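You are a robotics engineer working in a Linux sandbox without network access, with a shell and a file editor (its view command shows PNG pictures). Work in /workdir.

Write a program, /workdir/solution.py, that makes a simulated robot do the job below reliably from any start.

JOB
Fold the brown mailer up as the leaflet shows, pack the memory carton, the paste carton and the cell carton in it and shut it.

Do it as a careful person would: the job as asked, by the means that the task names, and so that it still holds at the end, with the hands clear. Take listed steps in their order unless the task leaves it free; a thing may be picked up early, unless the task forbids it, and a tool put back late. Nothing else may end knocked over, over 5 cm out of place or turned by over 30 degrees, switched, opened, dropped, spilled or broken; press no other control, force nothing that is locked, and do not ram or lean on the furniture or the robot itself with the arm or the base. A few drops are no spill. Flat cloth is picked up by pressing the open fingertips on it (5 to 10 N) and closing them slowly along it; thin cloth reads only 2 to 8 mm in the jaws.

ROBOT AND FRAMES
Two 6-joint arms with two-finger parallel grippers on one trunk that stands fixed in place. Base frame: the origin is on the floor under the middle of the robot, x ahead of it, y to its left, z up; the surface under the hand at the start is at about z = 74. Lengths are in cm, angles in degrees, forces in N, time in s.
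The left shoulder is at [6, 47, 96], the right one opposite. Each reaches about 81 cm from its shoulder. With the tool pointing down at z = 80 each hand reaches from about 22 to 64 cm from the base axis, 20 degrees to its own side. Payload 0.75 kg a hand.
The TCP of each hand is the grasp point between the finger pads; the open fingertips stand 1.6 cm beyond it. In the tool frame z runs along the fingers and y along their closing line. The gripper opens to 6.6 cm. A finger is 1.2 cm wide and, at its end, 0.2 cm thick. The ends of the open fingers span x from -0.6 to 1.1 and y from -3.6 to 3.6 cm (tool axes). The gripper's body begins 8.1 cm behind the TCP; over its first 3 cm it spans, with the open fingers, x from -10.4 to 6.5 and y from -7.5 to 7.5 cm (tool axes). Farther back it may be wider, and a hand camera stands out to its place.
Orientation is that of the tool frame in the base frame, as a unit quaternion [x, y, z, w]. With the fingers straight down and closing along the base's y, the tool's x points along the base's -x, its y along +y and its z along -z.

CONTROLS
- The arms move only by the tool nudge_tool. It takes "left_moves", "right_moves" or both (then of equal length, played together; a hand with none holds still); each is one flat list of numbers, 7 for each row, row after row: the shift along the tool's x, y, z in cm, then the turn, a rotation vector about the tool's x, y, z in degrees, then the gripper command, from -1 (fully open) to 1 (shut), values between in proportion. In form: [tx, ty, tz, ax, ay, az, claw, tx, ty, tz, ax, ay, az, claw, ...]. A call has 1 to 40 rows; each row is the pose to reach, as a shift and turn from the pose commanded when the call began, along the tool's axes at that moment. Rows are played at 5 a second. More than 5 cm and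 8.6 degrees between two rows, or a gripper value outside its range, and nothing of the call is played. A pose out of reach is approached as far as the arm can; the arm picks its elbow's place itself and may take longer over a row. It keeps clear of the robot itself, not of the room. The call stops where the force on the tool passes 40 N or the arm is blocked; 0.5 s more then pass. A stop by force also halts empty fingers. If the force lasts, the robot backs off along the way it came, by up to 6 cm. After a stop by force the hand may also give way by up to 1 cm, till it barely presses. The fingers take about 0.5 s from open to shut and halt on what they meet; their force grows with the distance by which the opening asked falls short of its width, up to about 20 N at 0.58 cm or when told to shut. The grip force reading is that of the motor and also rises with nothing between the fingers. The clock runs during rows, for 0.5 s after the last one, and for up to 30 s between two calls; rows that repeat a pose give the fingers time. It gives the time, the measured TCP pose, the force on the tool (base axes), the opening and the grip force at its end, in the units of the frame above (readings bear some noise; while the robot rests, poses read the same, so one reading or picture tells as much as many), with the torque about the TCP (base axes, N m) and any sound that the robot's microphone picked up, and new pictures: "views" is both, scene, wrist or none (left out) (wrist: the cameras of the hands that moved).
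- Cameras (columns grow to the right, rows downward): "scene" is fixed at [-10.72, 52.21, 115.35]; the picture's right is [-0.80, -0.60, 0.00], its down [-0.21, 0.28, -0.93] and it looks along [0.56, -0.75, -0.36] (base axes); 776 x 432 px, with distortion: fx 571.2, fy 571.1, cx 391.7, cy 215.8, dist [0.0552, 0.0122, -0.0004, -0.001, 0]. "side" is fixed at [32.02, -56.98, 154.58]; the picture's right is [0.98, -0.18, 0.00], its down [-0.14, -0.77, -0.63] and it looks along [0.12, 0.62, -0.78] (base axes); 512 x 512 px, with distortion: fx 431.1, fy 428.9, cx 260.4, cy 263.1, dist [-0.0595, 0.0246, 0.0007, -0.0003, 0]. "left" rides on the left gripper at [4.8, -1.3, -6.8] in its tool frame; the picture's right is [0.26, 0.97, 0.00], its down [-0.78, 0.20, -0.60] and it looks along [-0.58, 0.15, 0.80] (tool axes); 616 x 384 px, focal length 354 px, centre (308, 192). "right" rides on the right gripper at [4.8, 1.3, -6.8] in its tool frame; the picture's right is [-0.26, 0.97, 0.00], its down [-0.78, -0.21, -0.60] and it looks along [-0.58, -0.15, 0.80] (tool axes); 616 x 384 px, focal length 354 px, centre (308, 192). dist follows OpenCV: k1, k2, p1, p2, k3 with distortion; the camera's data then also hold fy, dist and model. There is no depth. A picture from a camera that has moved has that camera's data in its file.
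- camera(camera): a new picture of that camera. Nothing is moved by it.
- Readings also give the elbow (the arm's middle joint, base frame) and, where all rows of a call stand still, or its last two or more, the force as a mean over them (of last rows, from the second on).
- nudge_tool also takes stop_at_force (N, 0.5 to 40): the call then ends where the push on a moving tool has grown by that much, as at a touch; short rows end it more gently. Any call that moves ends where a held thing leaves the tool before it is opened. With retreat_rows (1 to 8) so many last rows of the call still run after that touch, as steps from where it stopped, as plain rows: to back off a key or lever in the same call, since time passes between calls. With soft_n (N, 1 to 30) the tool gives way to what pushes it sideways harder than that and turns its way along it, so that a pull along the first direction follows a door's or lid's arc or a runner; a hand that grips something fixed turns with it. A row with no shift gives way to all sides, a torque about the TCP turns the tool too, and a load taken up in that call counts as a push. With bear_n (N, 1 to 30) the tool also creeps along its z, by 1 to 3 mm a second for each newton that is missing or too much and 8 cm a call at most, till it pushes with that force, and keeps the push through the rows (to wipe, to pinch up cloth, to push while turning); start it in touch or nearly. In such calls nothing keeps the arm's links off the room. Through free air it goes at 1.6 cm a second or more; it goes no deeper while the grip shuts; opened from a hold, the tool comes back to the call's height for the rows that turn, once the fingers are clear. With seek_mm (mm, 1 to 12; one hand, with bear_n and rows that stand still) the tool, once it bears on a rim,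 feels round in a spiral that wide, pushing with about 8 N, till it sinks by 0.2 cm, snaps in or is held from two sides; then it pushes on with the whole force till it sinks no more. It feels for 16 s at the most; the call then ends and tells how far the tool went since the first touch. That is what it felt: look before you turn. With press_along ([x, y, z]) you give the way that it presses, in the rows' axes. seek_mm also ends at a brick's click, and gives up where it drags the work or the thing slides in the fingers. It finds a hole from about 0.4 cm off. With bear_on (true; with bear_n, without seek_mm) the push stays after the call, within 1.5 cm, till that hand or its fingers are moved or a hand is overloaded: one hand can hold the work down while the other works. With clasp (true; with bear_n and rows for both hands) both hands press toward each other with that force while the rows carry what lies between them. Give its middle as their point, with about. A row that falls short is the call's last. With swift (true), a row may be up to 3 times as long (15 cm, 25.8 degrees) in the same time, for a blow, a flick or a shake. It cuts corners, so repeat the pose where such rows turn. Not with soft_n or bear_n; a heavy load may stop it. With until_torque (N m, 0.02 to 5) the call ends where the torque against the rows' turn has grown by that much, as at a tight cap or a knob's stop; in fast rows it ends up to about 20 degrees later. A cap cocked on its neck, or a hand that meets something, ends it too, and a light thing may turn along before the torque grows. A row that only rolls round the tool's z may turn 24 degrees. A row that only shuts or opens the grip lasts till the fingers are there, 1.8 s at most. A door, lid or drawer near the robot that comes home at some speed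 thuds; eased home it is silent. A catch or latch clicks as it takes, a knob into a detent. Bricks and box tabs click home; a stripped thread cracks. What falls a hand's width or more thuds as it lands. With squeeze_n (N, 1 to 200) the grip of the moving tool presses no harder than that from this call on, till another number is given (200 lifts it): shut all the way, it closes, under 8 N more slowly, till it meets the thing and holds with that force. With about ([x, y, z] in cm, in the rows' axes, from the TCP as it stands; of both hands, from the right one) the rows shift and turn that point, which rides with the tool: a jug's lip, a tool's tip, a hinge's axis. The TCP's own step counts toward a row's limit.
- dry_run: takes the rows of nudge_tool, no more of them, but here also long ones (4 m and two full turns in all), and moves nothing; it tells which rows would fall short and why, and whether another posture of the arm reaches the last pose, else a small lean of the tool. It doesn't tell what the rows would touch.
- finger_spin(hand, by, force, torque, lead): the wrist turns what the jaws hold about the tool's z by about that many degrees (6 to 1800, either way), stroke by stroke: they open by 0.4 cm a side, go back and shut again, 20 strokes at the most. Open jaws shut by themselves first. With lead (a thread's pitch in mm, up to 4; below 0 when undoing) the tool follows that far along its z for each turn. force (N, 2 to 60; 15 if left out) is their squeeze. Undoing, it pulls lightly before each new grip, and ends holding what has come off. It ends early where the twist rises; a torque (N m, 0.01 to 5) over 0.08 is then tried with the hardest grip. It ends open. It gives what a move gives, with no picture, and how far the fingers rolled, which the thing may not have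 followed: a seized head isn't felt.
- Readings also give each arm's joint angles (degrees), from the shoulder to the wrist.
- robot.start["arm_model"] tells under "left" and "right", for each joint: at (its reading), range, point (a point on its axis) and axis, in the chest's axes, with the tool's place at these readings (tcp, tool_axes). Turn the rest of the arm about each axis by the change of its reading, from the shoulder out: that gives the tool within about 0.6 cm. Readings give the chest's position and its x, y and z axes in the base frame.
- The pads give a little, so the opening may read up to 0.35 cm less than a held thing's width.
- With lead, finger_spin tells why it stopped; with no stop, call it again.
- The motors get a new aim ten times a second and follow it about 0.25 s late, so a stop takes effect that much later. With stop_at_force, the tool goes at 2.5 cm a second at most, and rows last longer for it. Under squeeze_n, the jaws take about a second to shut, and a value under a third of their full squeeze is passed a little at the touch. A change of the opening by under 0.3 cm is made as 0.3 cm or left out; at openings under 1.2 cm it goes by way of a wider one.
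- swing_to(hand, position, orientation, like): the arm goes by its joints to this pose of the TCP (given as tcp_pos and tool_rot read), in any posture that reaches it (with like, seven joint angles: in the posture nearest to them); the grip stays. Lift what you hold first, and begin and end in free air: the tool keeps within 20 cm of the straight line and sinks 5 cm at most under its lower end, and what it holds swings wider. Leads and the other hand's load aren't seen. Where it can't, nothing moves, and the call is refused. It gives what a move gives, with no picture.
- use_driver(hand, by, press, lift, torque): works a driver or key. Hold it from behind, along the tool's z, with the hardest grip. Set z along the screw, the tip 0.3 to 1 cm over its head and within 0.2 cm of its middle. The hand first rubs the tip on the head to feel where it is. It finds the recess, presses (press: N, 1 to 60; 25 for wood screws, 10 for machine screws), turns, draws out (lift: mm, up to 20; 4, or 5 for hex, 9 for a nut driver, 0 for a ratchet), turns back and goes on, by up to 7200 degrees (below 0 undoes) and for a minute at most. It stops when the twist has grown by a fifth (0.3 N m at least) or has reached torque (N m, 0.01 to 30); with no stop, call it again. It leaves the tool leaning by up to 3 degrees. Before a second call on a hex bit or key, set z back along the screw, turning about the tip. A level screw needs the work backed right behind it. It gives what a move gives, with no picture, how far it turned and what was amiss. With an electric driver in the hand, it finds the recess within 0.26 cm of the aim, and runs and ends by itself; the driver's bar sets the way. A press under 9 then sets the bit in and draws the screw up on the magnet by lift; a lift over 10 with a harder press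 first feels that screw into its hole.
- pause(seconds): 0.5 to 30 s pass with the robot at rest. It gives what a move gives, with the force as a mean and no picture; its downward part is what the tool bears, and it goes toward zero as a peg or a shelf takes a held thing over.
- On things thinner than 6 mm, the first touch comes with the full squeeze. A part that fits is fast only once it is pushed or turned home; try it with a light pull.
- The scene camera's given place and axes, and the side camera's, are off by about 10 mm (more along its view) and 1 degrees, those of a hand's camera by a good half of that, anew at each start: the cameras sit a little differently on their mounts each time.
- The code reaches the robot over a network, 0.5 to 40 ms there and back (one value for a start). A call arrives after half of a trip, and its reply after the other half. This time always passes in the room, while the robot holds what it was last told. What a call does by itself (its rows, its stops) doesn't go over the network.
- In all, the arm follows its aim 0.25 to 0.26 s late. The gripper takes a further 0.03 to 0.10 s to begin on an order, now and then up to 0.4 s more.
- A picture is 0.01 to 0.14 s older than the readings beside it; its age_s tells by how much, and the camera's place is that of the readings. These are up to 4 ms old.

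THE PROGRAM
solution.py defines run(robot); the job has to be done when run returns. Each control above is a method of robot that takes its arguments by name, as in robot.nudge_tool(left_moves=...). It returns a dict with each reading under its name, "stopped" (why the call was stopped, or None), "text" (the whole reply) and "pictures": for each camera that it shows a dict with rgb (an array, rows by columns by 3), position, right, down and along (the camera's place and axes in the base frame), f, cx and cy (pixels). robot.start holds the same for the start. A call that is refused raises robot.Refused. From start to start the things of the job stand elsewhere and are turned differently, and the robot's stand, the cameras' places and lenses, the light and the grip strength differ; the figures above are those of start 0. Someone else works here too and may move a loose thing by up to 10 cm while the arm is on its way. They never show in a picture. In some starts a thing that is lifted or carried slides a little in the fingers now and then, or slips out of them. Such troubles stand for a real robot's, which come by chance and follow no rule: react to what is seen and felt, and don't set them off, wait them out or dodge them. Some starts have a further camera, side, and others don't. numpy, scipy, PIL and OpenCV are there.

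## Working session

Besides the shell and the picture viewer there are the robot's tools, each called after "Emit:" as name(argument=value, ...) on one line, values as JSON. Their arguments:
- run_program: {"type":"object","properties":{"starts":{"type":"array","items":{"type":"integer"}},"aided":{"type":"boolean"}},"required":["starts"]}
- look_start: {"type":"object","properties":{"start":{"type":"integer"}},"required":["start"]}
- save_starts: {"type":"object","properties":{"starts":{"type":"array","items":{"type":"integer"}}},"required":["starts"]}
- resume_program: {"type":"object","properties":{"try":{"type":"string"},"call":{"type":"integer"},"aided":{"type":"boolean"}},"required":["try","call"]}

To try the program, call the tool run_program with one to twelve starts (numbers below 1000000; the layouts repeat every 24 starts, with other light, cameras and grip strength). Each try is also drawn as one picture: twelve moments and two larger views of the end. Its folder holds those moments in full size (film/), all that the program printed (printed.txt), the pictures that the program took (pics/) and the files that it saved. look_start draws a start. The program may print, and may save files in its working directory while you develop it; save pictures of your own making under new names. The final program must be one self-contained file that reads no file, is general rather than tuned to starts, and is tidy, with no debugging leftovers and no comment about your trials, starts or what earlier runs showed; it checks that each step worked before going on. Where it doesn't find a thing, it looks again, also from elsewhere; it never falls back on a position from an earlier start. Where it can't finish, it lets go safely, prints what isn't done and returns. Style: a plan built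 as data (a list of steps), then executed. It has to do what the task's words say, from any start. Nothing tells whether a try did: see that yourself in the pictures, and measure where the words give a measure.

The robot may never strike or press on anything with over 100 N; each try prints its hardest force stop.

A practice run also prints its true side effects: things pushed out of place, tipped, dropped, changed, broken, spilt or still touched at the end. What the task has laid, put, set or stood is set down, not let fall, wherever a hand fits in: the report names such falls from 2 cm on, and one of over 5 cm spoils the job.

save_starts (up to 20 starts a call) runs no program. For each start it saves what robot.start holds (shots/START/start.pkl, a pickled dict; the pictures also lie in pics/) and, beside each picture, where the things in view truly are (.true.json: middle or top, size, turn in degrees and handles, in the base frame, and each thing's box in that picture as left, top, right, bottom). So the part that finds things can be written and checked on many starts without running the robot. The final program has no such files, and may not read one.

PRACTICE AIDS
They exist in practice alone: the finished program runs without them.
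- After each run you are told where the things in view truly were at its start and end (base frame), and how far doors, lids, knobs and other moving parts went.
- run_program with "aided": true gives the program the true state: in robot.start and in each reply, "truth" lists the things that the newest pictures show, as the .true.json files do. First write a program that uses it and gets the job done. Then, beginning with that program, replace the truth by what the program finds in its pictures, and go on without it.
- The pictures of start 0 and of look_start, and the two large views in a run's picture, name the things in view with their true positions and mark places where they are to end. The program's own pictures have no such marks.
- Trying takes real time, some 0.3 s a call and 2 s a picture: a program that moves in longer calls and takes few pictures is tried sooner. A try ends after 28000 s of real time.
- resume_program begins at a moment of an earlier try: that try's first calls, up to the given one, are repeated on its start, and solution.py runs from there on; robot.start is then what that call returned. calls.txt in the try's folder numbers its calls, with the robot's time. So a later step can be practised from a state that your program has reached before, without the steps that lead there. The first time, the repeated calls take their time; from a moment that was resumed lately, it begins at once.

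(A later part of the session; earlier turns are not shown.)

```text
truly, at the start (base frame, cm): brown mailer middle [45.2, -9.4, 74.1], turned 149.0 degrees; memory carton middle [37.0, 24.3, 74.8], turned -66.0 degrees; brown mailer inside top [45.0, -9.7, 74.3], turned 149.0 degrees; paste carton middle [32.1, 13.5, 74.9], turned 53.0 degrees; cell carton middle [57.6, 15.1, 74.8], turned 92.0 degrees; brown mailer right back ear middle [31.8, -10.7, 74.1], turned to 0.0 degrees (shut 90.0, open 0.0); brown mailer right lid wing middle [28.1, -18.2, 74.1], turned to 0.0 degrees (shut 90.0, open 0.0); brown mailer right wall top middle [32.0, -1.3, 74.1], turned to -0.0 degrees (shut 90.0, open 0.0); brown mailer right outer wall middle [35.0, -3.1, 74.1], turned to -0.0 degrees (shut 90.0, open 0.0); brown mailer right inner wall middle [29.1, 0.5, 74.1], turned to -0.0 degrees (shut 90.0, open 0.0); brown mailer back wall middle [40.9, -16.5, 74.1], turned to -0.0 degrees (shut 90.0, open 0.0); brown mailer lid middle [36.6, -23.4, 74.1], turned to -0.0 degrees (shut 90.0, open 0.0); brown mailer right front ear middle [40.3, 3.2, 74.1], turned to -0.0 degrees (shut 90.0, open 0.0); brown mailer tuck flap middle [32.6, -30.0, 74.1], turned to 0.0 degrees (shut 90.0, open 0.0); brown mailer front wall middle [49.5, -2.3, 74.1], turned to 0.0 degrees (shut 90.0, open 0.0); brown mailer left back ear middle [50.1, -21.9, 74.1], turned to 0.0 degrees (shut 90.0, open 0.0)
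truly, at the end (base frame, cm): brown mailer middle [41.9, -10.3, 74.1], turned -89.0 degrees; memory carton middle [42.2, -10.4, 75.1], turned -178.0 degrees; brown mailer inside top [42.3, -10.2, 74.3], turned -89.0 degrees; paste carton middle [42.3, -14.9, 75.2], turned 1.0 degrees; cell carton middle [41.6, -6.0, 75.1], turned -179.0 degrees; brown mailer left wall top middle [41.7, -1.7, 80.5], turned to 85.5 degrees (shut 90.0, open 0.0); brown mailer left lid wing middle [47.0, -0.1, 85.4], turned to 0.2 degrees (shut 90.0, open 0.0); brown mailer left outer wall middle [41.7, -1.4, 77.3], turned to 89.6 degrees (shut 90.0, open 0.0); brown mailer left inner wall middle [41.7, -2.1, 77.4], turned to 93.8 degrees (shut 90.0, open 0.0); brown mailer lid middle [47.2, -10.1, 85.4], turned to -0.8 degrees (shut 90.0, open 0.0); brown mailer front wall middle [36.7, -10.4, 77.3], turned to 89.8 degrees (shut 90.0, open 0.0); brown mailer tuck flap middle [47.4, -10.1, 93.2], turned to 0.3 degrees (shut 90.0, open 0.0); brown mailer back wall middle [47.1, -10.1, 77.3], turned to 89.4 degrees (shut 90.0, open 0.0); brown mailer right wall top middle [42.1, -18.8, 80.5], turned to 82.7 degrees (shut 90.0, open 0.0); brown mailer right inner wall middle [42.1, -18.4, 77.5], turned to 96.6 degrees (shut 90.0, open 0.0); brown mailer right outer wall middle [42.1, -19.1, 77.3], turned to 89.6 degrees (shut 90.0, open 0.0)
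truly, parts that move: brown mailer right back ear turns from 90 (shut) to 0 (open) degrees: 0 at the start, -22.2 to 156.4 on the way, 89.5 at the end; brown mailer right lid wing turns from 90 (shut) to 0 (open) degrees: 0 at the start, 0 to 1.6 on the way, 1.3 at the end; brown mailer right wall top turns from 90 (shut) to 0 (open) degrees: -0 at the start, -0 to 97.9 on the way, 82.7 at the end; brown mailer right outer wall turns from 90 (shut) to 0 (open) degrees: -0 at the start, -0 to 90.5 on the way, 89.6 at the end; brown mailer right inner wall turns from 90 (shut) to 0 (open) degrees: -0 at the start, -0 to 116.6 on the way, 96.6 at the end; brown mailer back wall turns from 90 (shut) to 0 (open) degrees: -0 at the start, -0.1 to 92.7 on the way, 89.4 at the end; brown mailer lid turns from 90 (shut) to 0 (open) degrees: -0 at the start, -1.4 to 13.3 on the way, -0.8 at the end; brown mailer right front ear turns from 90 (shut) to 0 (open) degrees: -0 at the start, -9 to 160 on the way, 89.5 at the end
NOT DONE bend the right wing in

start 138: the program ran to its end; ended at 1240 s after 644 calls; force stops 0; side effects: none; picture: runs/069_start138/film.png
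truly, at the start (base frame, cm): brown mailer middle [35.2, -33.4, 74.1], turned -154.0 degrees; memory carton middle [30.4, -6.1, 74.8], turned 165.0 degrees; brown mailer inside top [35.3, -33.8, 74.3], turned -154.0 degrees; paste carton middle [38.1, 3.7, 74.9], turned -128.0 degrees; cell carton middle [55.1, -6.4, 74.8], turned 76.0 degrees; brown mailer left front ear middle [41.1, -21.3, 74.1], turned to -0.0 degrees (shut 90.0, open 0.0); brown mailer front wall middle [31.5, -26.0, 74.1], turned to 0.0 degrees (shut 90.0, open 0.0); brown mailer right back ear middle [29.2, -45.5, 74.1], turned to 0.0 degrees (shut 90.0, open 0.0); brown mailer right outer wall middle [24.4, -38.7, 74.1], turned to -0.0 degrees (shut 90.0, open 0.0); brown mailer back wall middle [38.9, -40.8, 74.1], turned to -0.0 degrees (shut 90.0, open 0.0); brown mailer right wall top middle [21.3, -40.3, 74.1], turned to -0.0 degrees (shut 90.0, open 0.0); brown mailer right inner wall middle [18.3, -41.8, 74.1], turned to -0.0 degrees (shut 90.0, open 0.0); brown mailer right front ear middle [21.9, -30.9, 74.1], turned to -0.0 degrees (shut 90.0, open 0.0); brown mailer right lid wing middle [33.5, -52.6, 74.1], turned to 0.0 degrees (shut 90.0, open 0.0); brown mailer lid middle [42.5, -48.1, 74.1], turned to -0.0 degrees (shut 90.0, open 0.0); brown mailer left back ear middle [48.4, -35.9, 74.1], turned to 0.0 degrees (shut 90.0, open 0.0)
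truly, at the end (base frame, cm): brown mailer right wall top middle [37.8, -19.3, 80.5], turned to 84.9 degrees (shut 90.0, open 0.0); brown mailer left wall top middle [40.7, -2.5, 80.5], turned to 81.9 degrees (shut 90.0, open 0.0); brown mailer right outer wall middle [37.7, -19.6, 77.3], turned to 89.6 degrees (shut 90.0, open 0.0); brown mailer right inner wall middle [37.9, -18.9, 77.4], turned to 94.4 degrees (shut 90.0, open 0.0); brown mailer right lid wing middle [38.1, -18.3, 77.9], turned to 94.8 degrees (shut 90.0, open 0.0); brown mailer left outer wall middle [40.7, -2.2, 77.3], turned to 89.6 degrees (shut 90.0, open 0.0); brown mailer left inner wall middle [40.6, -2.9, 77.5], turned to 97.3 degrees (shut 90.0, open 0.0); brown mailer left lid wing middle [40.7, -3.5, 77.9], turned to 93.6 degrees (shut 90.0, open 0.0); brown mailer lid middle [39.3, -10.9, 80.2], turned to 91.5 degrees (shut 90.0, open 0.0); brown mailer back wall middle [44.2, -11.7, 77.3], turned to 91.2 degrees (shut 90.0, open 0.0); brown mailer front wall middle [34.1, -10.0, 77.3], turned to 89.2 degrees (shut 90.0, open 0.0); brown mailer tuck flap middle [34.4, -10.1, 77.2], turned to 88.1 degrees (shut 90.0, open 0.0)
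truly, parts that move: brown mailer left front ear turns from 90 (shut) to 0 (open) degrees: -0 at the start, -13 to 168.8 on the way, 89.6 at the end; brown mailer front wall turns from 90 (shut) to 0 (open) degrees: 0 at the start, 0 to 142.7 on the way, 89.2 at the end; brown mailer right back ear turns from 90 (shut) to 0 (open) degrees: 0 at the start, -22.9 to 155 on the way, 89.4 at the end; brown mailer right outer wall turns from 90 (shut) to 0 (open) degrees: -0 at the start, -0 to 90.5 on the way, 89.6 at the end; brown mailer back wall turns from 90 (shut) to 0 (open) degrees: -0 at the start, -0.3 to 92.7 on the way, 91.2 at the end; brown mailer right wall top turns from 90 (shut) to 0 (open) degrees: -0 at the start, -0 to 98.1 on the way, 84.9 at the end; brown mailer right inner wall turns from 90 (shut) to 0 (open) degrees: -0 at the start, -0 to 113.8 on the way, 94.4 at the end; brown mailer right front ear turns from 90 (shut) to 0 (open) degrees: -0 at the start, -15 to 156.3 on the way, 89.4 at the end
NOT DONE press the lid home

start 139: the program ran to its end; ended at 1207 s after 632 calls; force stops 0; side effects: none; picture: runs/069_start139/film.png
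truly, at the start (base frame, cm): brown mailer middle [51.7, -24.4, 74.1], turned 143.0 degrees; memory carton middle [53.4, 5.1, 74.8], turned -64.0 degrees; brown mailer inside top [51.4, -24.7, 74.3], turned 143.0 degrees; paste carton middle [38.9, 13.2, 74.9], turned -138.0 degrees; cell carton middle [30.7, 5.0, 74.8], turned 108.0 degrees; brown mailer right back ear middle [38.2, -24.5, 74.1], turned to 0.0 degrees (shut 90.0, open 0.0); brown mailer right lid wing middle [33.8, -31.5, 74.1], turned to 0.0 degrees (shut 90.0, open 0.0); brown mailer right wall top middle [39.3, -15.1, 74.1], turned to -0.0 degrees (shut 90.0, open 0.0); brown mailer right outer wall middle [42.1, -17.2, 74.1], turned to -0.0 degrees (shut 90.0, open 0.0); brown mailer right inner wall middle [36.6, -13.1, 74.1], turned to -0.0 degrees (shut 90.0, open 0.0); brown mailer back wall middle [46.7, -31.0, 74.1], turned to -0.0 degrees (shut 90.0, open 0.0); brown mailer lid middle [41.8, -37.5, 74.1], turned to -0.0 degrees (shut 90.0, open 0.0); brown mailer right front ear middle [47.9, -11.4, 74.1], turned to -0.0 degrees (shut 90.0, open 0.0); brown mailer tuck flap middle [37.2, -43.8, 74.1], turned to -0.0 degrees (shut 90.0, open 0.0); brown mailer front wall middle [56.6, -17.7, 74.1], turned to 0.0 degrees (shut 90.0, open 0.0); brown mailer left back ear middle [55.4, -37.3, 74.1], turned to 0.0 degrees (shut 90.0, open 0.0)
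truly, at the end (base frame, cm): brown mailer right wall top middle [38.5, -19.7, 80.5], turned to 80.5 degrees (shut 90.0, open 0.0); brown mailer right outer wall middle [38.4, -20.1, 77.3], turned to 89.6 degrees (shut 90.0, open 0.0); brown mailer left wall top middle [41.2, -2.9, 80.5], turned to 78.7 degrees (shut 90.0, open 0.0); brown mailer right inner wall middle [38.5, -19.4, 77.5], turned to 98.7 degrees (shut 90.0, open 0.0); brown mailer right lid wing middle [38.8, -18.7, 77.9], turned to 95.5 degrees (shut 90.0, open 0.0); brown mailer left outer wall middle [41.3, -2.6, 77.3], turned to 89.7 degrees (shut 90.0, open 0.0); brown mailer left inner wall middle [41.1, -3.3, 77.5], turned to 100.5 degrees (shut 90.0, open 0.0); brown mailer left lid wing middle [41.2, -4.0, 77.9], turned to 95.7 degrees (shut 90.0, open 0.0); brown mailer lid middle [39.9, -11.3, 80.2], turned to 91.5 degrees (shut 90.0, open 0.0); brown mailer back wall middle [44.9, -12.2, 77.3], turned to 91.1 degrees (shut 90.0, open 0.0); brown mailer tuck flap middle [35.0, -10.5, 77.2], turned to 88.1 degrees (shut 90.0, open 0.0); brown mailer front wall middle [34.7, -10.5, 77.3], turned to 89.3 degrees (shut 90.0, open 0.0); washing basket middle [40.0, -64.0, 75.7], turned -90.0 degrees; screen cloth middle [44.0, -66.5, 76.4], its own corners [[36.9, -57.5, 74.5], [35.0, -64.0, 74.5], [51.7, -70.8, 77.8], [50.2, -61.3, 76.7]], 29% lying open
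truly, parts that move: brown mailer right back ear turns from 90 (shut) to 0 (open) degrees: 0 at the start, -18.8 to 151.2 on the way, 89.5 at the end; brown mailer right lid wing turns from 90 (shut) to 0 (open) degrees: 0 at the start, 0 to 161.2 on the way, 95.5 at the end; brown mailer right wall top turns from 90 (shut) to 0 (open) degrees: -0 at the start, -0 to 95.6 on the way, 80.5 at the end; brown mailer right outer wall turns from 90 (shut) to 0 (open) degrees: -0 at the start, -0 to 90.4 on the way, 89.6 at the end; brown mailer right inner wall turns from 90 (shut) to 0 (open) degrees: -0 at the start, -0.1 to 113.9 on the way, 98.7 at the end; brown mailer back wall turns from 90 (shut) to 0 (open) degrees: -0 at the start, -0.1 to 92.7 on the way, 91.1 at the end; brown mailer lid turns from 90 (shut) to 0 (open) degrees: -0 at the start, -5.1 to 91.5 on the way, 91.5 at the end; brown mailer right front ear turns from 90 (shut) to 0 (open) degrees: -0 at the start, -14.4 to 165.3 on the way, 89.5 at the end
END

start 141: the program ran to its end; ended at 589 s after 298 calls; force stops 0; side effects: none; picture: runs/069_start141/film.png
truly, at the start (base frame, cm): brown mailer middle [37.4, -30.7, 74.1], turned -78.0 degrees; memory carton middle [28.0, -1.7, 74.8], turned 27.0 degrees; brown mailer inside top [37.8, -30.6, 74.3], turned -78.0 degrees; paste carton middle [51.2, -3.7, 74.9], turned 102.0 degrees; cell carton middle [59.6, -4.8, 74.8], turned -177.0 degrees; brown mailer front wall middle [29.3, -32.5, 74.1], turned to 0.0 degrees (shut 90.0, open 0.0); brown mailer right front ear middle [31.7, -42.9, 74.1], turned to -0.0 degrees (shut 90.0, open 0.0); brown mailer right outer wall middle [39.9, -42.4, 74.1], turned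 to -0.0 degrees (shut 90.0, open 0.0); brown mailer right wall top middle [40.7, -45.8, 74.1], turned to -0.0 degrees (shut 90.0, open 0.0); brown mailer back wall middle [45.5, -28.9, 74.1], turned to -0.0 degrees (shut 90.0, open 0.0); brown mailer right back ear middle [47.6, -39.5, 74.1], turned to 0.0 degrees (shut 90.0, open 0.0); brown mailer left front ear middle [27.1, -21.9, 74.1], turned to -0.0 degrees (shut 90.0, open 0.0); brown mailer right inner wall middle [41.4, -49.1, 74.1], turned to -0.0 degrees (shut 90.0, open 0.0); brown mailer left outer wall middle [34.8, -19.0, 74.1], turned to -0.0 degrees (shut 90.0, open 0.0); brown mailer left back ear middle [43.1, -18.4, 74.1], turned to 0.0 degrees (shut 90.0, open 0.0); brown mailer left wall top middle [34.1, -15.6, 74.1], turned to -0.0 degrees (shut 90.0, open 0.0)
truly, at the end (base frame, cm): brown mailer middle [41.7, -10.1, 74.2], turned -91.0 degrees; memory carton middle [29.0, -49.5, 74.8], turned -13.0 degrees; brown mailer inside top [42.1, -10.1, 74.3], turned -91.0 degrees; paste carton middle [59.3, 4.9, 74.9], turned 121.0 degrees; cell carton middle [58.6, -43.7, 74.8], turned -153.0 degrees; brown mailer left front ear middle [36.4, 0.7, 77.1], turned to -1.2 degrees (shut 90.0, open 0.0); brown mailer left inner wall middle [42.0, 8.8, 74.2], turned to 0.1 degrees (shut 90.0, open 0.0); brown mailer right front ear middle [36.1, -20.8, 77.1], turned to -2.6 degrees (shut 90.0, open 0.0); brown mailer right inner wall middle [41.5, -29.0, 74.4], turned to 1.1 degrees (shut 90.0, open 0.0); brown mailer left wall top middle [42.0, 5.4, 74.2], turned to -0.1 degrees (shut 90.0, open 0.0); brown mailer right wall top middle [41.5, -25.6, 74.2], turned to 1.0 degrees (shut 90.0, open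 0.0); brown mailer right lid wing middle [52.3, -20.3, 84.0], turned to 1.0 degrees (shut 90.0, open 0.0); brown mailer left lid wing middle [52.6, -0.3, 84.0], turned to 0.1 degrees (shut 90.0, open 0.0); brown mailer left outer wall middle [41.9, 1.9, 74.2], turned to -0.0 degrees (shut 90.0, open 0.0); brown mailer right outer wall middle [41.6, -22.1, 74.2], turned to 0.6 degrees (shut 90.0, open 0.0); brown mailer left back ear middle [46.6, -1.4, 77.9], turned to 82.1 degrees (shut 90.0, open 0.0)
truly, parts that move: brown mailer front wall turns from 90 (shut) to 0 (open) degrees: 0 at the start, 0 to 143.1 on the way, 84.8 at the end; brown mailer right front ear turns from 90 (shut) to 0 (open) degrees: -0 at the start, -16 to 51 on the way, -2.6 at the end; brown mailer right outer wall turns from 90 (shut) to 0 (open) degrees: -0 at the start, -0 to 0.6 on the way, 0.6 at the end; brown mailer right wall top turns from 90 (shut) to 0 (open) degrees: -0 at the start, -0 to 1.3 on the way, 1 at the end; brown mailer back wall turns from 90 (shut) to 0 (open) degrees: -0 at the start, -0.1 to 84.7 on the way, 60.4 at the end; brown mailer right back ear turns from 90 (shut) to 0 (open) degrees: 0 at the start, -18.6 to 49.9 on the way, -2.8 at the end; brown mailer left front ear turns from 90 (shut) to 0 (open) degrees: -0 at the start, -13.7 to 1 on the way, -1.2 at the end; brown mailer right inner wall turns from 90 (shut) to 0 (open) degrees: -0 at the start, -0 to 1.3 on the way, 1.1 at the end
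NOT DONE fold the left front ear in
```

```bash
cd /workdir; cat dev/lq.sh dev/lg.sh; for s in 121 122 124 126 128 129 132 134 136 138 139 141; do echo "== $s"; tail -3 runs/069_start$s/printed.txt; done
```

```text
#!/bin/bash
# lq.sh glob [from to]: very compact log (only retries, failures, large errors)
/workdir/dev/lg.sh "$@" | sed -E 's/ [LR](WT|IW)=[0-9]+(\([+-][0-9]+\))?//g; s/ #[0-9]+ [a-z]+\/side [0-9.]+ \[[^]]*\] e\[[^]]*\]//g; s/ [LR][BF]E=-[0-9]+\([+-][0-9]+\)//g; s/ e\[-?0\.[0-5],-?0\.[0-5],(-?[01]\.[0-9]|-?0\.[0-5],-?[01]\.[0-9])\]//g; s/( #[0-9]+)+( #[0-9]+)/\2/g; s/ #[0-9]+$//' | grep -vE '^#[0-9]+ (let go of M|hold M|measure up):$'
#!/bin/bash
# lg.sh run_glob [from-call]: compact log
for d in /workdir/runs/$1; do echo "== $(basename $d)"; python3 - "$d/log.txt" "${2:-0}" "${3:-9999}" <<'P'
import sys,re
o='';last=None
for l in open(sys.argv[1]):
    m=re.match(r'\s*#(\d+)',l)
    if m and not int(sys.argv[2])<=int(m[1])<=int(sys.argv[3]): continue
    l=l.rstrip()
    if l.startswith('#'): o+='\n'+l.replace(' the ',' ').replace('mailer','M')+':';continue
    l=re.sub(r' t\d+ cpu[\d.]+','',l).strip().replace(',0.0,0.0,0.0]',']').replace(' tilt0','').replace(' True','')
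    m=re.search(r' M\[(.*?)\] e\[(.*?)\]',l)
    if m:
        p,e=[[float(x) for x in g.split(',')] for g in m.groups()];s=''
        if not last or max(abs(p[0]-last[0][0]),abs(p[1]-last[0][1]),abs(p[2]-last[0][2])/4)>.55: s+=f' M[{m[1]}]';last=[p,last and last[1]]
        if not last[1] or max(abs(e[0]-last[1][0]),abs(e[1]-last[1][1]),abs(e[2])/6)>.25: s+=f' e[{m[2]}]';last[1]=last[1] or e
        l=l.replace(m[0],s)
    if re.fullmatch(r'#\d+',l): continue
    o+=' '+l
print(o.strip())
P
done
== 121
END
== 122
NOT DONE shut the lid
== 124
NOT DONE lock the right side wall
== 126
NOT DONE pack the cartons
== 128
NOT DONE pack the cartons
== 129
NOT DONE bend the tuck
== 132
NOT DONE pack the cartons
== 134
END
== 136
NOT DONE bend the right wing in
== 138
NOT DONE press the lid home
== 139
END
== 141
NOT DONE fold the left front ear in
```

```bash
cd /workdir; cat src/plan.py src/bench.py
```

```text
# ---------------------------------------------------------------- the plan

@dataclass
class Step:
    """`act` is tried till `done` holds; the steps that it needs are seen to before each try."""
    what: str
    act: Callable
    done: Callable
    needs: tuple = ()
    tries: int = 3
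    vital: bool = True


def take_stock(bench):
    """Finds the blank and the cartons, learns the robot's errors from them and chooses where to work."""
    views = bench.survey()
    bench.find_mounts(views)
    search(bench.mailer, views, np.arange(24, 68, 2), np.arange(-48, 20, 2), np.arange(0, 360, 10))
    if not bench.calibrate(views, (6, 5, 4, 3, 2, 1.5, 1, 0.7, 0.5, 0.4)):
        raise Failed("the blank isn't in sight")
    for name in CARTONS:
        if not bench.find_carton(name, views):
            raise Failed(f"the {name} carton isn't in sight")
    bench.table, bench.tables = bare_tables(views, bench.mailer, bench.cartons.values())
    bench.flat_place = flat_place(bench)


def measure_up(bench):
    """Learns the robot's errors anew at the place where it will fold."""
    if not bench.calibrate(bench.survey(), (2, 1.5, 1, 0.7, 0.5, 0.4)):
        raise Failed("the blank isn't in sight")


def make_first(moves):
    move = next(filter(None, moves), None)
    if move is None:
        raise Failed("there is no way to move a carton")
    move()


def in_box(bench, name):
    corners = (bench.cartons[name].gather("corners") - bench.mailer.origin) @ bench.mailer.axes
    return (np.abs(corners) < (WALL_X + 0.5, SIDE_Y, WALL_HEIGHT)).all()


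def make_plan(bench):
    folders = {side: Folder(bench, side) for side in SIDES}
    packers = [Packer(bench, side) for side in ("right", "left")]
    left, right, packer = folders["left"], folders["right"], packers[0]

    def folded(*marks):
        """Whether any of the creases, given with an angle each, has passed it."""
        return lambda: any(bench.folds[name] > angle for name, angle in marks)

    hands_off = Step("let go of the mailer", partial(release, bench), lambda: not bench.holder)

    def in_the_way():
        area = ~grown(~work_area(bench), 0.5)
        return [name for name, carton in bench.cartons.items() if (footprint(carton) & area).any()]

    def clear_one():
        area = ~grown(work_area(bench), 0.5)
        far = [name for name, carton in bench.cartons.items()
               if not any(any(hand.grips(carton, hand.room(name))) for hand in packers)]
        make_first(find_move(bench, packers, name, area) for name in far + in_the_way())

    def placed(goal, slack):
        """The step that keeps the mailer at the place that `goal` gives."""
        def act():
            if bench.folds["front wall"] < 60:
                steer(bench, goal())
            else:
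                folders["left" if bench.mailer.place[1] > WORK[1] + 3 else "right"].drag_box(goal())

        return Step("bring the mailer to its place", act, lambda: near(bench.mailer.place, goal(), slack), (hands_off,), 9)

    at_flat_place, at_box_place = placed(lambda: bench.flat_place, 1.8), placed(lambda: WORK, 1.2)

    def held(folder, way, place=at_box_place):
        return Step("hold the mailer", partial(folder.hold, way), lambda: bench.holder == (folder, way), (place,))

    def steadied(side):
        return held(folders[OTHER[side]], Folder.pinch_wall)

    ears_bent = {end: Step(f"bend up the {end} ear", partial(right.scoop_ear, end),
                           folded((f"right {end} ear", 10), (f"{end} wall", 17)), (hands_off, at_flat_place), 6)
                 for end in ENDS}
    walls_lifted = {end: Step(f"lift the {end} wall", partial(right.lift_wall, end), folded((f"{end} wall", 17)),
                              (ears_bent[end], held(left, Folder.press_floor, at_flat_place)))
                    for end in ENDS}

    def ear_in(side, end):
        return Step(f"fold the {side} {end} ear in", partial(folders[side].fold_ear, end),
                    folded((f"{side} {end} ear", 76), (f"{side} outer wall", 15)), (steadied(side),))

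    def side_wall(side):
        folder, outer = folders[side], f"{side} outer wall"
        lifted = Step(f"lift the {side} side", folder.lift_side, folded((outer, 18)), (steadied(side),))
        upright = Step("set the back wall upright", partial(folder.sweep_back, 92, 3),
                       folded(("back wall", 82)), (steadied(side),), tries=1, vital=False)
        rolled = Step(f"roll the {side} side wall over", folder.roll_side,
                      lambda: bench.folds[outer] > 80 and bench.folds[f"{side} wall top"] > 50,
                      (lifted, upright, steadied(side)))
        return Step(f"lock the {side} side wall", folder.seat_side, lambda: side in bench.locked, (rolled,))

    def unpacked():
        return [name for name in CARTONS if name not in bench.laid or not in_box(bench, name)]

    def packing_move(name):
        """The move that packs a carton or brings it nearer to the packing hand, if there is one.
        One that has slipped into the box is laid anew if the fingers fit round it."""
        grips = partial(packer.grips, room=packer.room(name), leans=PACKING_LEANS)
        for way in grips(bench.cartons[name]):
            return partial(packer.pack, name, way)
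        if in_box(bench, name):
            return partial(bench.laid.add, name)
        return find_move(bench, packers, name, within_reach("right", 68), lambda moved: any(grips(moved, margin=0.5)))

    side_held = held(left, Folder.press_side, at_flat_place)
    tuck_bent = Step("bend the tuck", right.fold_tuck, folded(("tuck", 40)), (held(left, Folder.press_rim),))
    rim_held = held(left, Folder.press_rim, placed(lambda: WORK, 3.5))
    return [
        Step("find the things", partial(take_stock, bench), lambda: bench.table is not None),
        Step("move the cartons out of the way", clear_one, lambda: not in_the_way(), tries=14),
        placed(lambda: bench.flat_place, 1),
        Step("measure up", partial(measure_up, bench), lambda: len(bench.blanks) > 1),
        *ears_bent.values(),
        *walls_lifted.values(),
        Step("raise the back wall", right.sweep_back, folded(("back wall", 70)), (side_held,)),
        at_box_place,
        Step("raise the front wall", right.sweep_front, folded(("front wall", 74)), (held(left, Folder.press_side),)),
        ear_in("left", "back"), ear_in("left", "front"), ear_in("right", "front"), ear_in("right", "back"),
        side_wall("right"), side_wall("left"),
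        Step("pack the cartons", lambda: make_first(map(packing_move, unpacked())), lambda: not unpacked(),
             (hands_off, at_box_place), 20),
        *(Step(f"bend the {side} wing in", folders[side].fold_wing, folded((f"{side} wing", 88)), (steadied(side),))
          for side in ("right", "left")),
        tuck_bent,
        Step("shut the lid", right.shut_lid, folded(("lid", 72)), (tuck_bent, rim_held)),
        Step("press the lid home", right.press_lid, folded(("lid", 87))),
    ]


def recover(bench):
    """Lets go of everything, last with the hand that holds the mailer, and looks at what there is."""
    holding, bench.holder = bench.holder and bench.holder[0].side, None
    for side in sorted(SIDES, key=lambda side: side == holding):
        with suppress(Failed):
            Worker(bench, side).let_go()
    if bench.table is not None:
        with suppress(Failed):
            bench.seek_mailer()


def achieve(bench, step):
    """Does a step and what it needs. False if it can't be done."""
    for _ in range(step.tries):
        if step.done():
            return True
        if not all(achieve(bench, need) for need in step.needs):
            return False
        try:
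            if not step.done():
                step.act()
        except Failed as trouble:
            print(f"Trouble with '{step.what}': {trouble}.")
            recover(bench)
    return step.done() or not step.vital


def run(robot):
    bench = Bench(robot)
    plan = make_plan(bench)
    for index, step in enumerate(plan):
        if not achieve(bench, step):
            recover(bench)
            print("Not done:", "; ".join(later.what for later in plan[index:]))
            return
    print("The mailer is folded, packed and shut.")


# ---------------------------------------------------------------- the bench

# Where the mailer's floor lies best for both arms.
WORK = vec(41, -10, 0)

# Poses of a left hand about that place: its tip and its aim.
SURVEY = (((-2, 23, 24), (0, 5, 180)), ((-5, 25, 24), (180, 20, 180)), ((-2, 17, 15), (-90, 28, 180)),
          ((-4, 15, 14), (-100, 36, 150)), ((-2, 21, 19), (-90, 10, 90)), ((4, 21, 22), (-80, 25, 25)))
STAND_BY = ((-4, 21, 18), (-95, 27, 140))


def frame_at(place, side):
    """Axes on the table, mirrored so that y points to that hand's side."""
    return Frame(vec(*place[:2], TABLE), rot_z(place[2]) * (1, SIDES[side], 1))


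def stand_by_pose(side):
    """Where a hand is out of the way and sees its side of the mailer."""
    tip, angles = STAND_BY
    return frame_at(WORK, side)(tip, aim(*angles), OPEN)


def near(place, goal, slack=1.0):
    return np.hypot(*place[:2] - goal[:2]) < 1.3 * slack and abs(wrap(place[2] - goal[2])) < 4 * slack


class Bench:
    """What is known of the things on the table, and the means to look at them."""

    def __init__(self, robot):
        self.body = Body(robot)
        self.mounts = {name: np.zeros(6) for name in robot.start["pictures"]}
        self.mailer = Mailer(WORK)
        self.cartons = {name: Carton(name, WORK) for name in CARTONS}
        self.table = self.tables = self.flat_place = self.holder = None
        self.gauges, self.blanks = [], []
        self.locked, self.laid, self.barred, self.outcomes = set(), set(), set(), [{}]

    @property
    def folds(self):
        return self.mailer.folds

    def view(self, name):
        reply = self.body.robot.camera(camera=name)
        return View(name, reply["pictures"][name], self.body, self.mounts[name])

    def stand_by(self, *sides):
        self.body.swing(dwell=3, **{side: stand_by_pose(side) for side in sides})

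    def step_aside(self, side):
        """Leaves the whole table to the other hand."""
        self.body.swing(**{side: frame_at((0, 0, 0), side)((36, 40, 24), aim(-90, 15, 140), OPEN)})

    def survey(self):
        """Pictures of the table from the fixed cameras and from several places with each hand."""
        views = []
        for tip, angles in SURVEY:
            self.body.swing(dwell=3, **{side: frame_at(WORK, side)(tip, aim(*angles), OPEN) for side in SIDES})
            views += [self.view(name) for name in (SIDES if views else self.mounts)]
        self.stand_by(*SIDES)
        return views + [self.view(side) for side in SIDES]

    def find_mounts(self, views):
        """Learns from the fingers in the pictures how each hand's camera sits."""
        self.gauges, self.blanks = [], []
        for side in SIDES:
            fingers = [FingerSighting(view) for view in views if view.arm is self.body[side]][1:4]
            unknowns = unknown(self.mounts[side], (0.5, 0.5, 0.8, 0.5, 0.5, 0.5), (3, 4, 5, 0, 1, 2), 0)
            adjust_from(0.6 * CUBE, fingers, unknowns, (1, 1, 0.6, 0.4, 0.25, 0.15, 0.1, 0.1))
            self.gauges += fingers
        for view in views:
            view.masked = view.robot_mask()

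    def calibrate(self, views, reaches):
        """Fits the arms' and cameras' errors to pictures of the flat blank. True if all then agree."""
        blanks = self.blanks + [self.mailer.at(*self.mailer.place[:3])]
        sightings = [Sighting(view, blanks[-1], self.cartons.values()) for view in views]
        unknowns = [entry for blank in blanks for entry in unknown(blank.place, (9, 9, 20))]
        for name, mount in self.mounts.items():
            unknowns += unknown(mount, (0.5,) * 5 + (0.8,) if name in SIDES else (1,) * 5 + (1.5,), expected=0)
        for arm in self.body.arms.values():
            unknowns += unknown(arm.offset, (0.7, 0.7, 0.7, 3, 3, 3), expected=0)
            unknowns += unknown(arm.shift, (0.7, 0.7, 0.2), expected=0)
        adjust(self.gauges + sightings, unknowns, reaches)
        for arm in self.body.arms.values():
            arm.goal = arm.now()
        self.mailer.place[:] = blanks[-1].place
        sound = sum(share([sighting]) < 0.5 for sighting in sightings) < 3
        if sound:
            self.gauges, self.blanks = self.gauges + sightings, blanks
        return sound

    def find_carton(self, name, views, centre=WORK, span=50):
        """Seeks a carton within `span` of a place: lying flat, on its side, or askew on something.
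        True if its edges are there."""
        carton, steps, fits = self.cartons[name], np.arange(-span, span, 1.5), []
        xs, ys, flat = centre[0] + steps, centre[1] + steps, CARTONS[name]
        carton.shape(flat)
        search(carton, views, xs[(xs > 18) & (xs < 80)], ys, np.arange(0, 180, 22.5))
        start, attitudes = carton.place.copy(), [(flat, (), 0), (flat[[0, 2, 1]], (), 0.1)]
        if (np.abs((carton.origin - self.mailer.origin) @ self.mailer.axes)[:2] < (9, 12)).all():
            attitudes.append((flat, (3, 30, 30), 0.05))
        for size, askew, doubt in attitudes:
            carton.shape(size)
            carton.place[:] = start
            seen = self.fit_carton(name, views, (0, 45, 90, 135), (40, 3, 3, *askew))
            fits.append((seen - doubt, carton.place.copy(), size))
        seen, carton.place[:], size = max(fits, key=lambda fit: fit[0])
        carton.shape(size)
        return seen > 0.5

    def fit_carton(self, name, views, turns=(0,), spreads=(40, 3, 3), reaches=(2, 1.5, 1, 0.7, 0.5, 0.3)):
        """Fits a carton to the pictures, and gives the part of its outline that they show."""
        carton = self.cartons[name]
        others = [self.mailer] + [other for other in self.cartons.values() if other is not carton]
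        sightings = [Sighting(view, carton, others) for view in views]
        adjust_from(np.c_[list(turns)], sightings, unknown(carton.place, spreads, (2, 0, 1, 3, 4, 5)), reaches)
        return share(sightings)

    def look_at_carton(self, name, side):
        """Brings a carton's place up to date, and looks about for it where it isn't plainly there."""
        carton, views = self.cartons[name], [self.view(side)]
        before = carton.place.copy()
        if self.fit_carton(name, views) > 0.7:
            return
        views += [self.view(camera) for camera in self.mounts if camera != side]
        if not (self.find_carton(name, views, before, 15) or self.find_carton(name, self.survey())):
            carton.place[:] = before
            raise Failed(f"the {name} carton isn't in sight")

    def look_at_load(self, name, side):
        """Sees how a carton sits in the fingers."""
        if self.fit_carton(name, [self.view(side)], spreads=(3, 1, 1, 0.7, 8, 2)) < 0.5:
            raise Failed(f"the {name} carton doesn't sit well in the fingers")

    def inspect(self, cameras=None):
        """Brings the mailer's place and folds up to date."""
        self.track([self.view(name) for name in cameras or self.mounts])

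    def seek_mailer(self):
        try:
            self.inspect()
        except Failed:
            self.track(self.survey())

    def confirm(self, *sides):
        """A last look before a hand touches the mailer."""
        before = self.mailer.place.copy()
        self.inspect((*sides, "scene"))
        if not near(self.mailer.place, before):
            raise Failed("the mailer has been moved")

    def track(self, views):
        """Fits the mailer to the pictures, from each of the states in which the last stroke may have left it."""
        mailer, before, outcomes = self.mailer, self.mailer.folded({}), self.outcomes
        sightings = [Sighting(view, mailer, self.cartons.values()) for view in views]
        fits = [self.fit_mailer(sightings, before, outcome) for outcome in outcomes]
        if max(fit[1] for fit in fits) < 0.7:
            steps, moved = np.arange(-14, 14.1, 2), before.folded(outcomes[0])
            search(moved, views, before.place[0] + steps, before.place[1] + steps, before.place[2] + 5 * steps)
            fits += [self.fit_mailer(sightings, before.at(*moved.place), outcome) for outcome in outcomes]
        _, seen, best = max(fits, key=lambda fit: fit[0] + 3 * (fit is fits[0]))
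        mailer.become(best if seen > 0.5 else before)
        if seen <= 0.5:
            raise Failed("the mailer isn't where it should be")
        self.outcomes = [{}]

    def fit_mailer(self, sightings, start, outcome):
        """Gives how well the fit agrees with the pictures, which part of its outline they show, and the fit."""
        mailer = self.mailer
        mailer.become(start.folded(outcome))
        loose = [name for name in CREASES if name in outcome or mailer.folds[name] and not self.fixed(name)]
        unknowns = unknown(mailer.place, (3, 3, 10))
        unknowns += unknown(mailer.folds, [8 if name in outcome else 3 for name in loose], loose)
        adjust(sightings, unknowns, (3, 2, 1.5, 1, 0.7, 0.5, 0.4))
        mailer.folds["lid"] = min(mailer.folds["lid"], 92)
        return agreement(sightings), share(sightings), mailer.folded({})

    def lock(self, side):
        self.locked.add(side)
        self.outcomes = [{}]
        self.folds.update({crease: 90.0 for crease in CREASES if self.fixed(crease) or crease == "back wall"})

    def fixed(self, crease):
        """Whether the crease is part of a side wall that has been locked."""
        side, panel = (crease + " ").split(" ", 1)
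        return side in self.locked and "wing" not in panel
```

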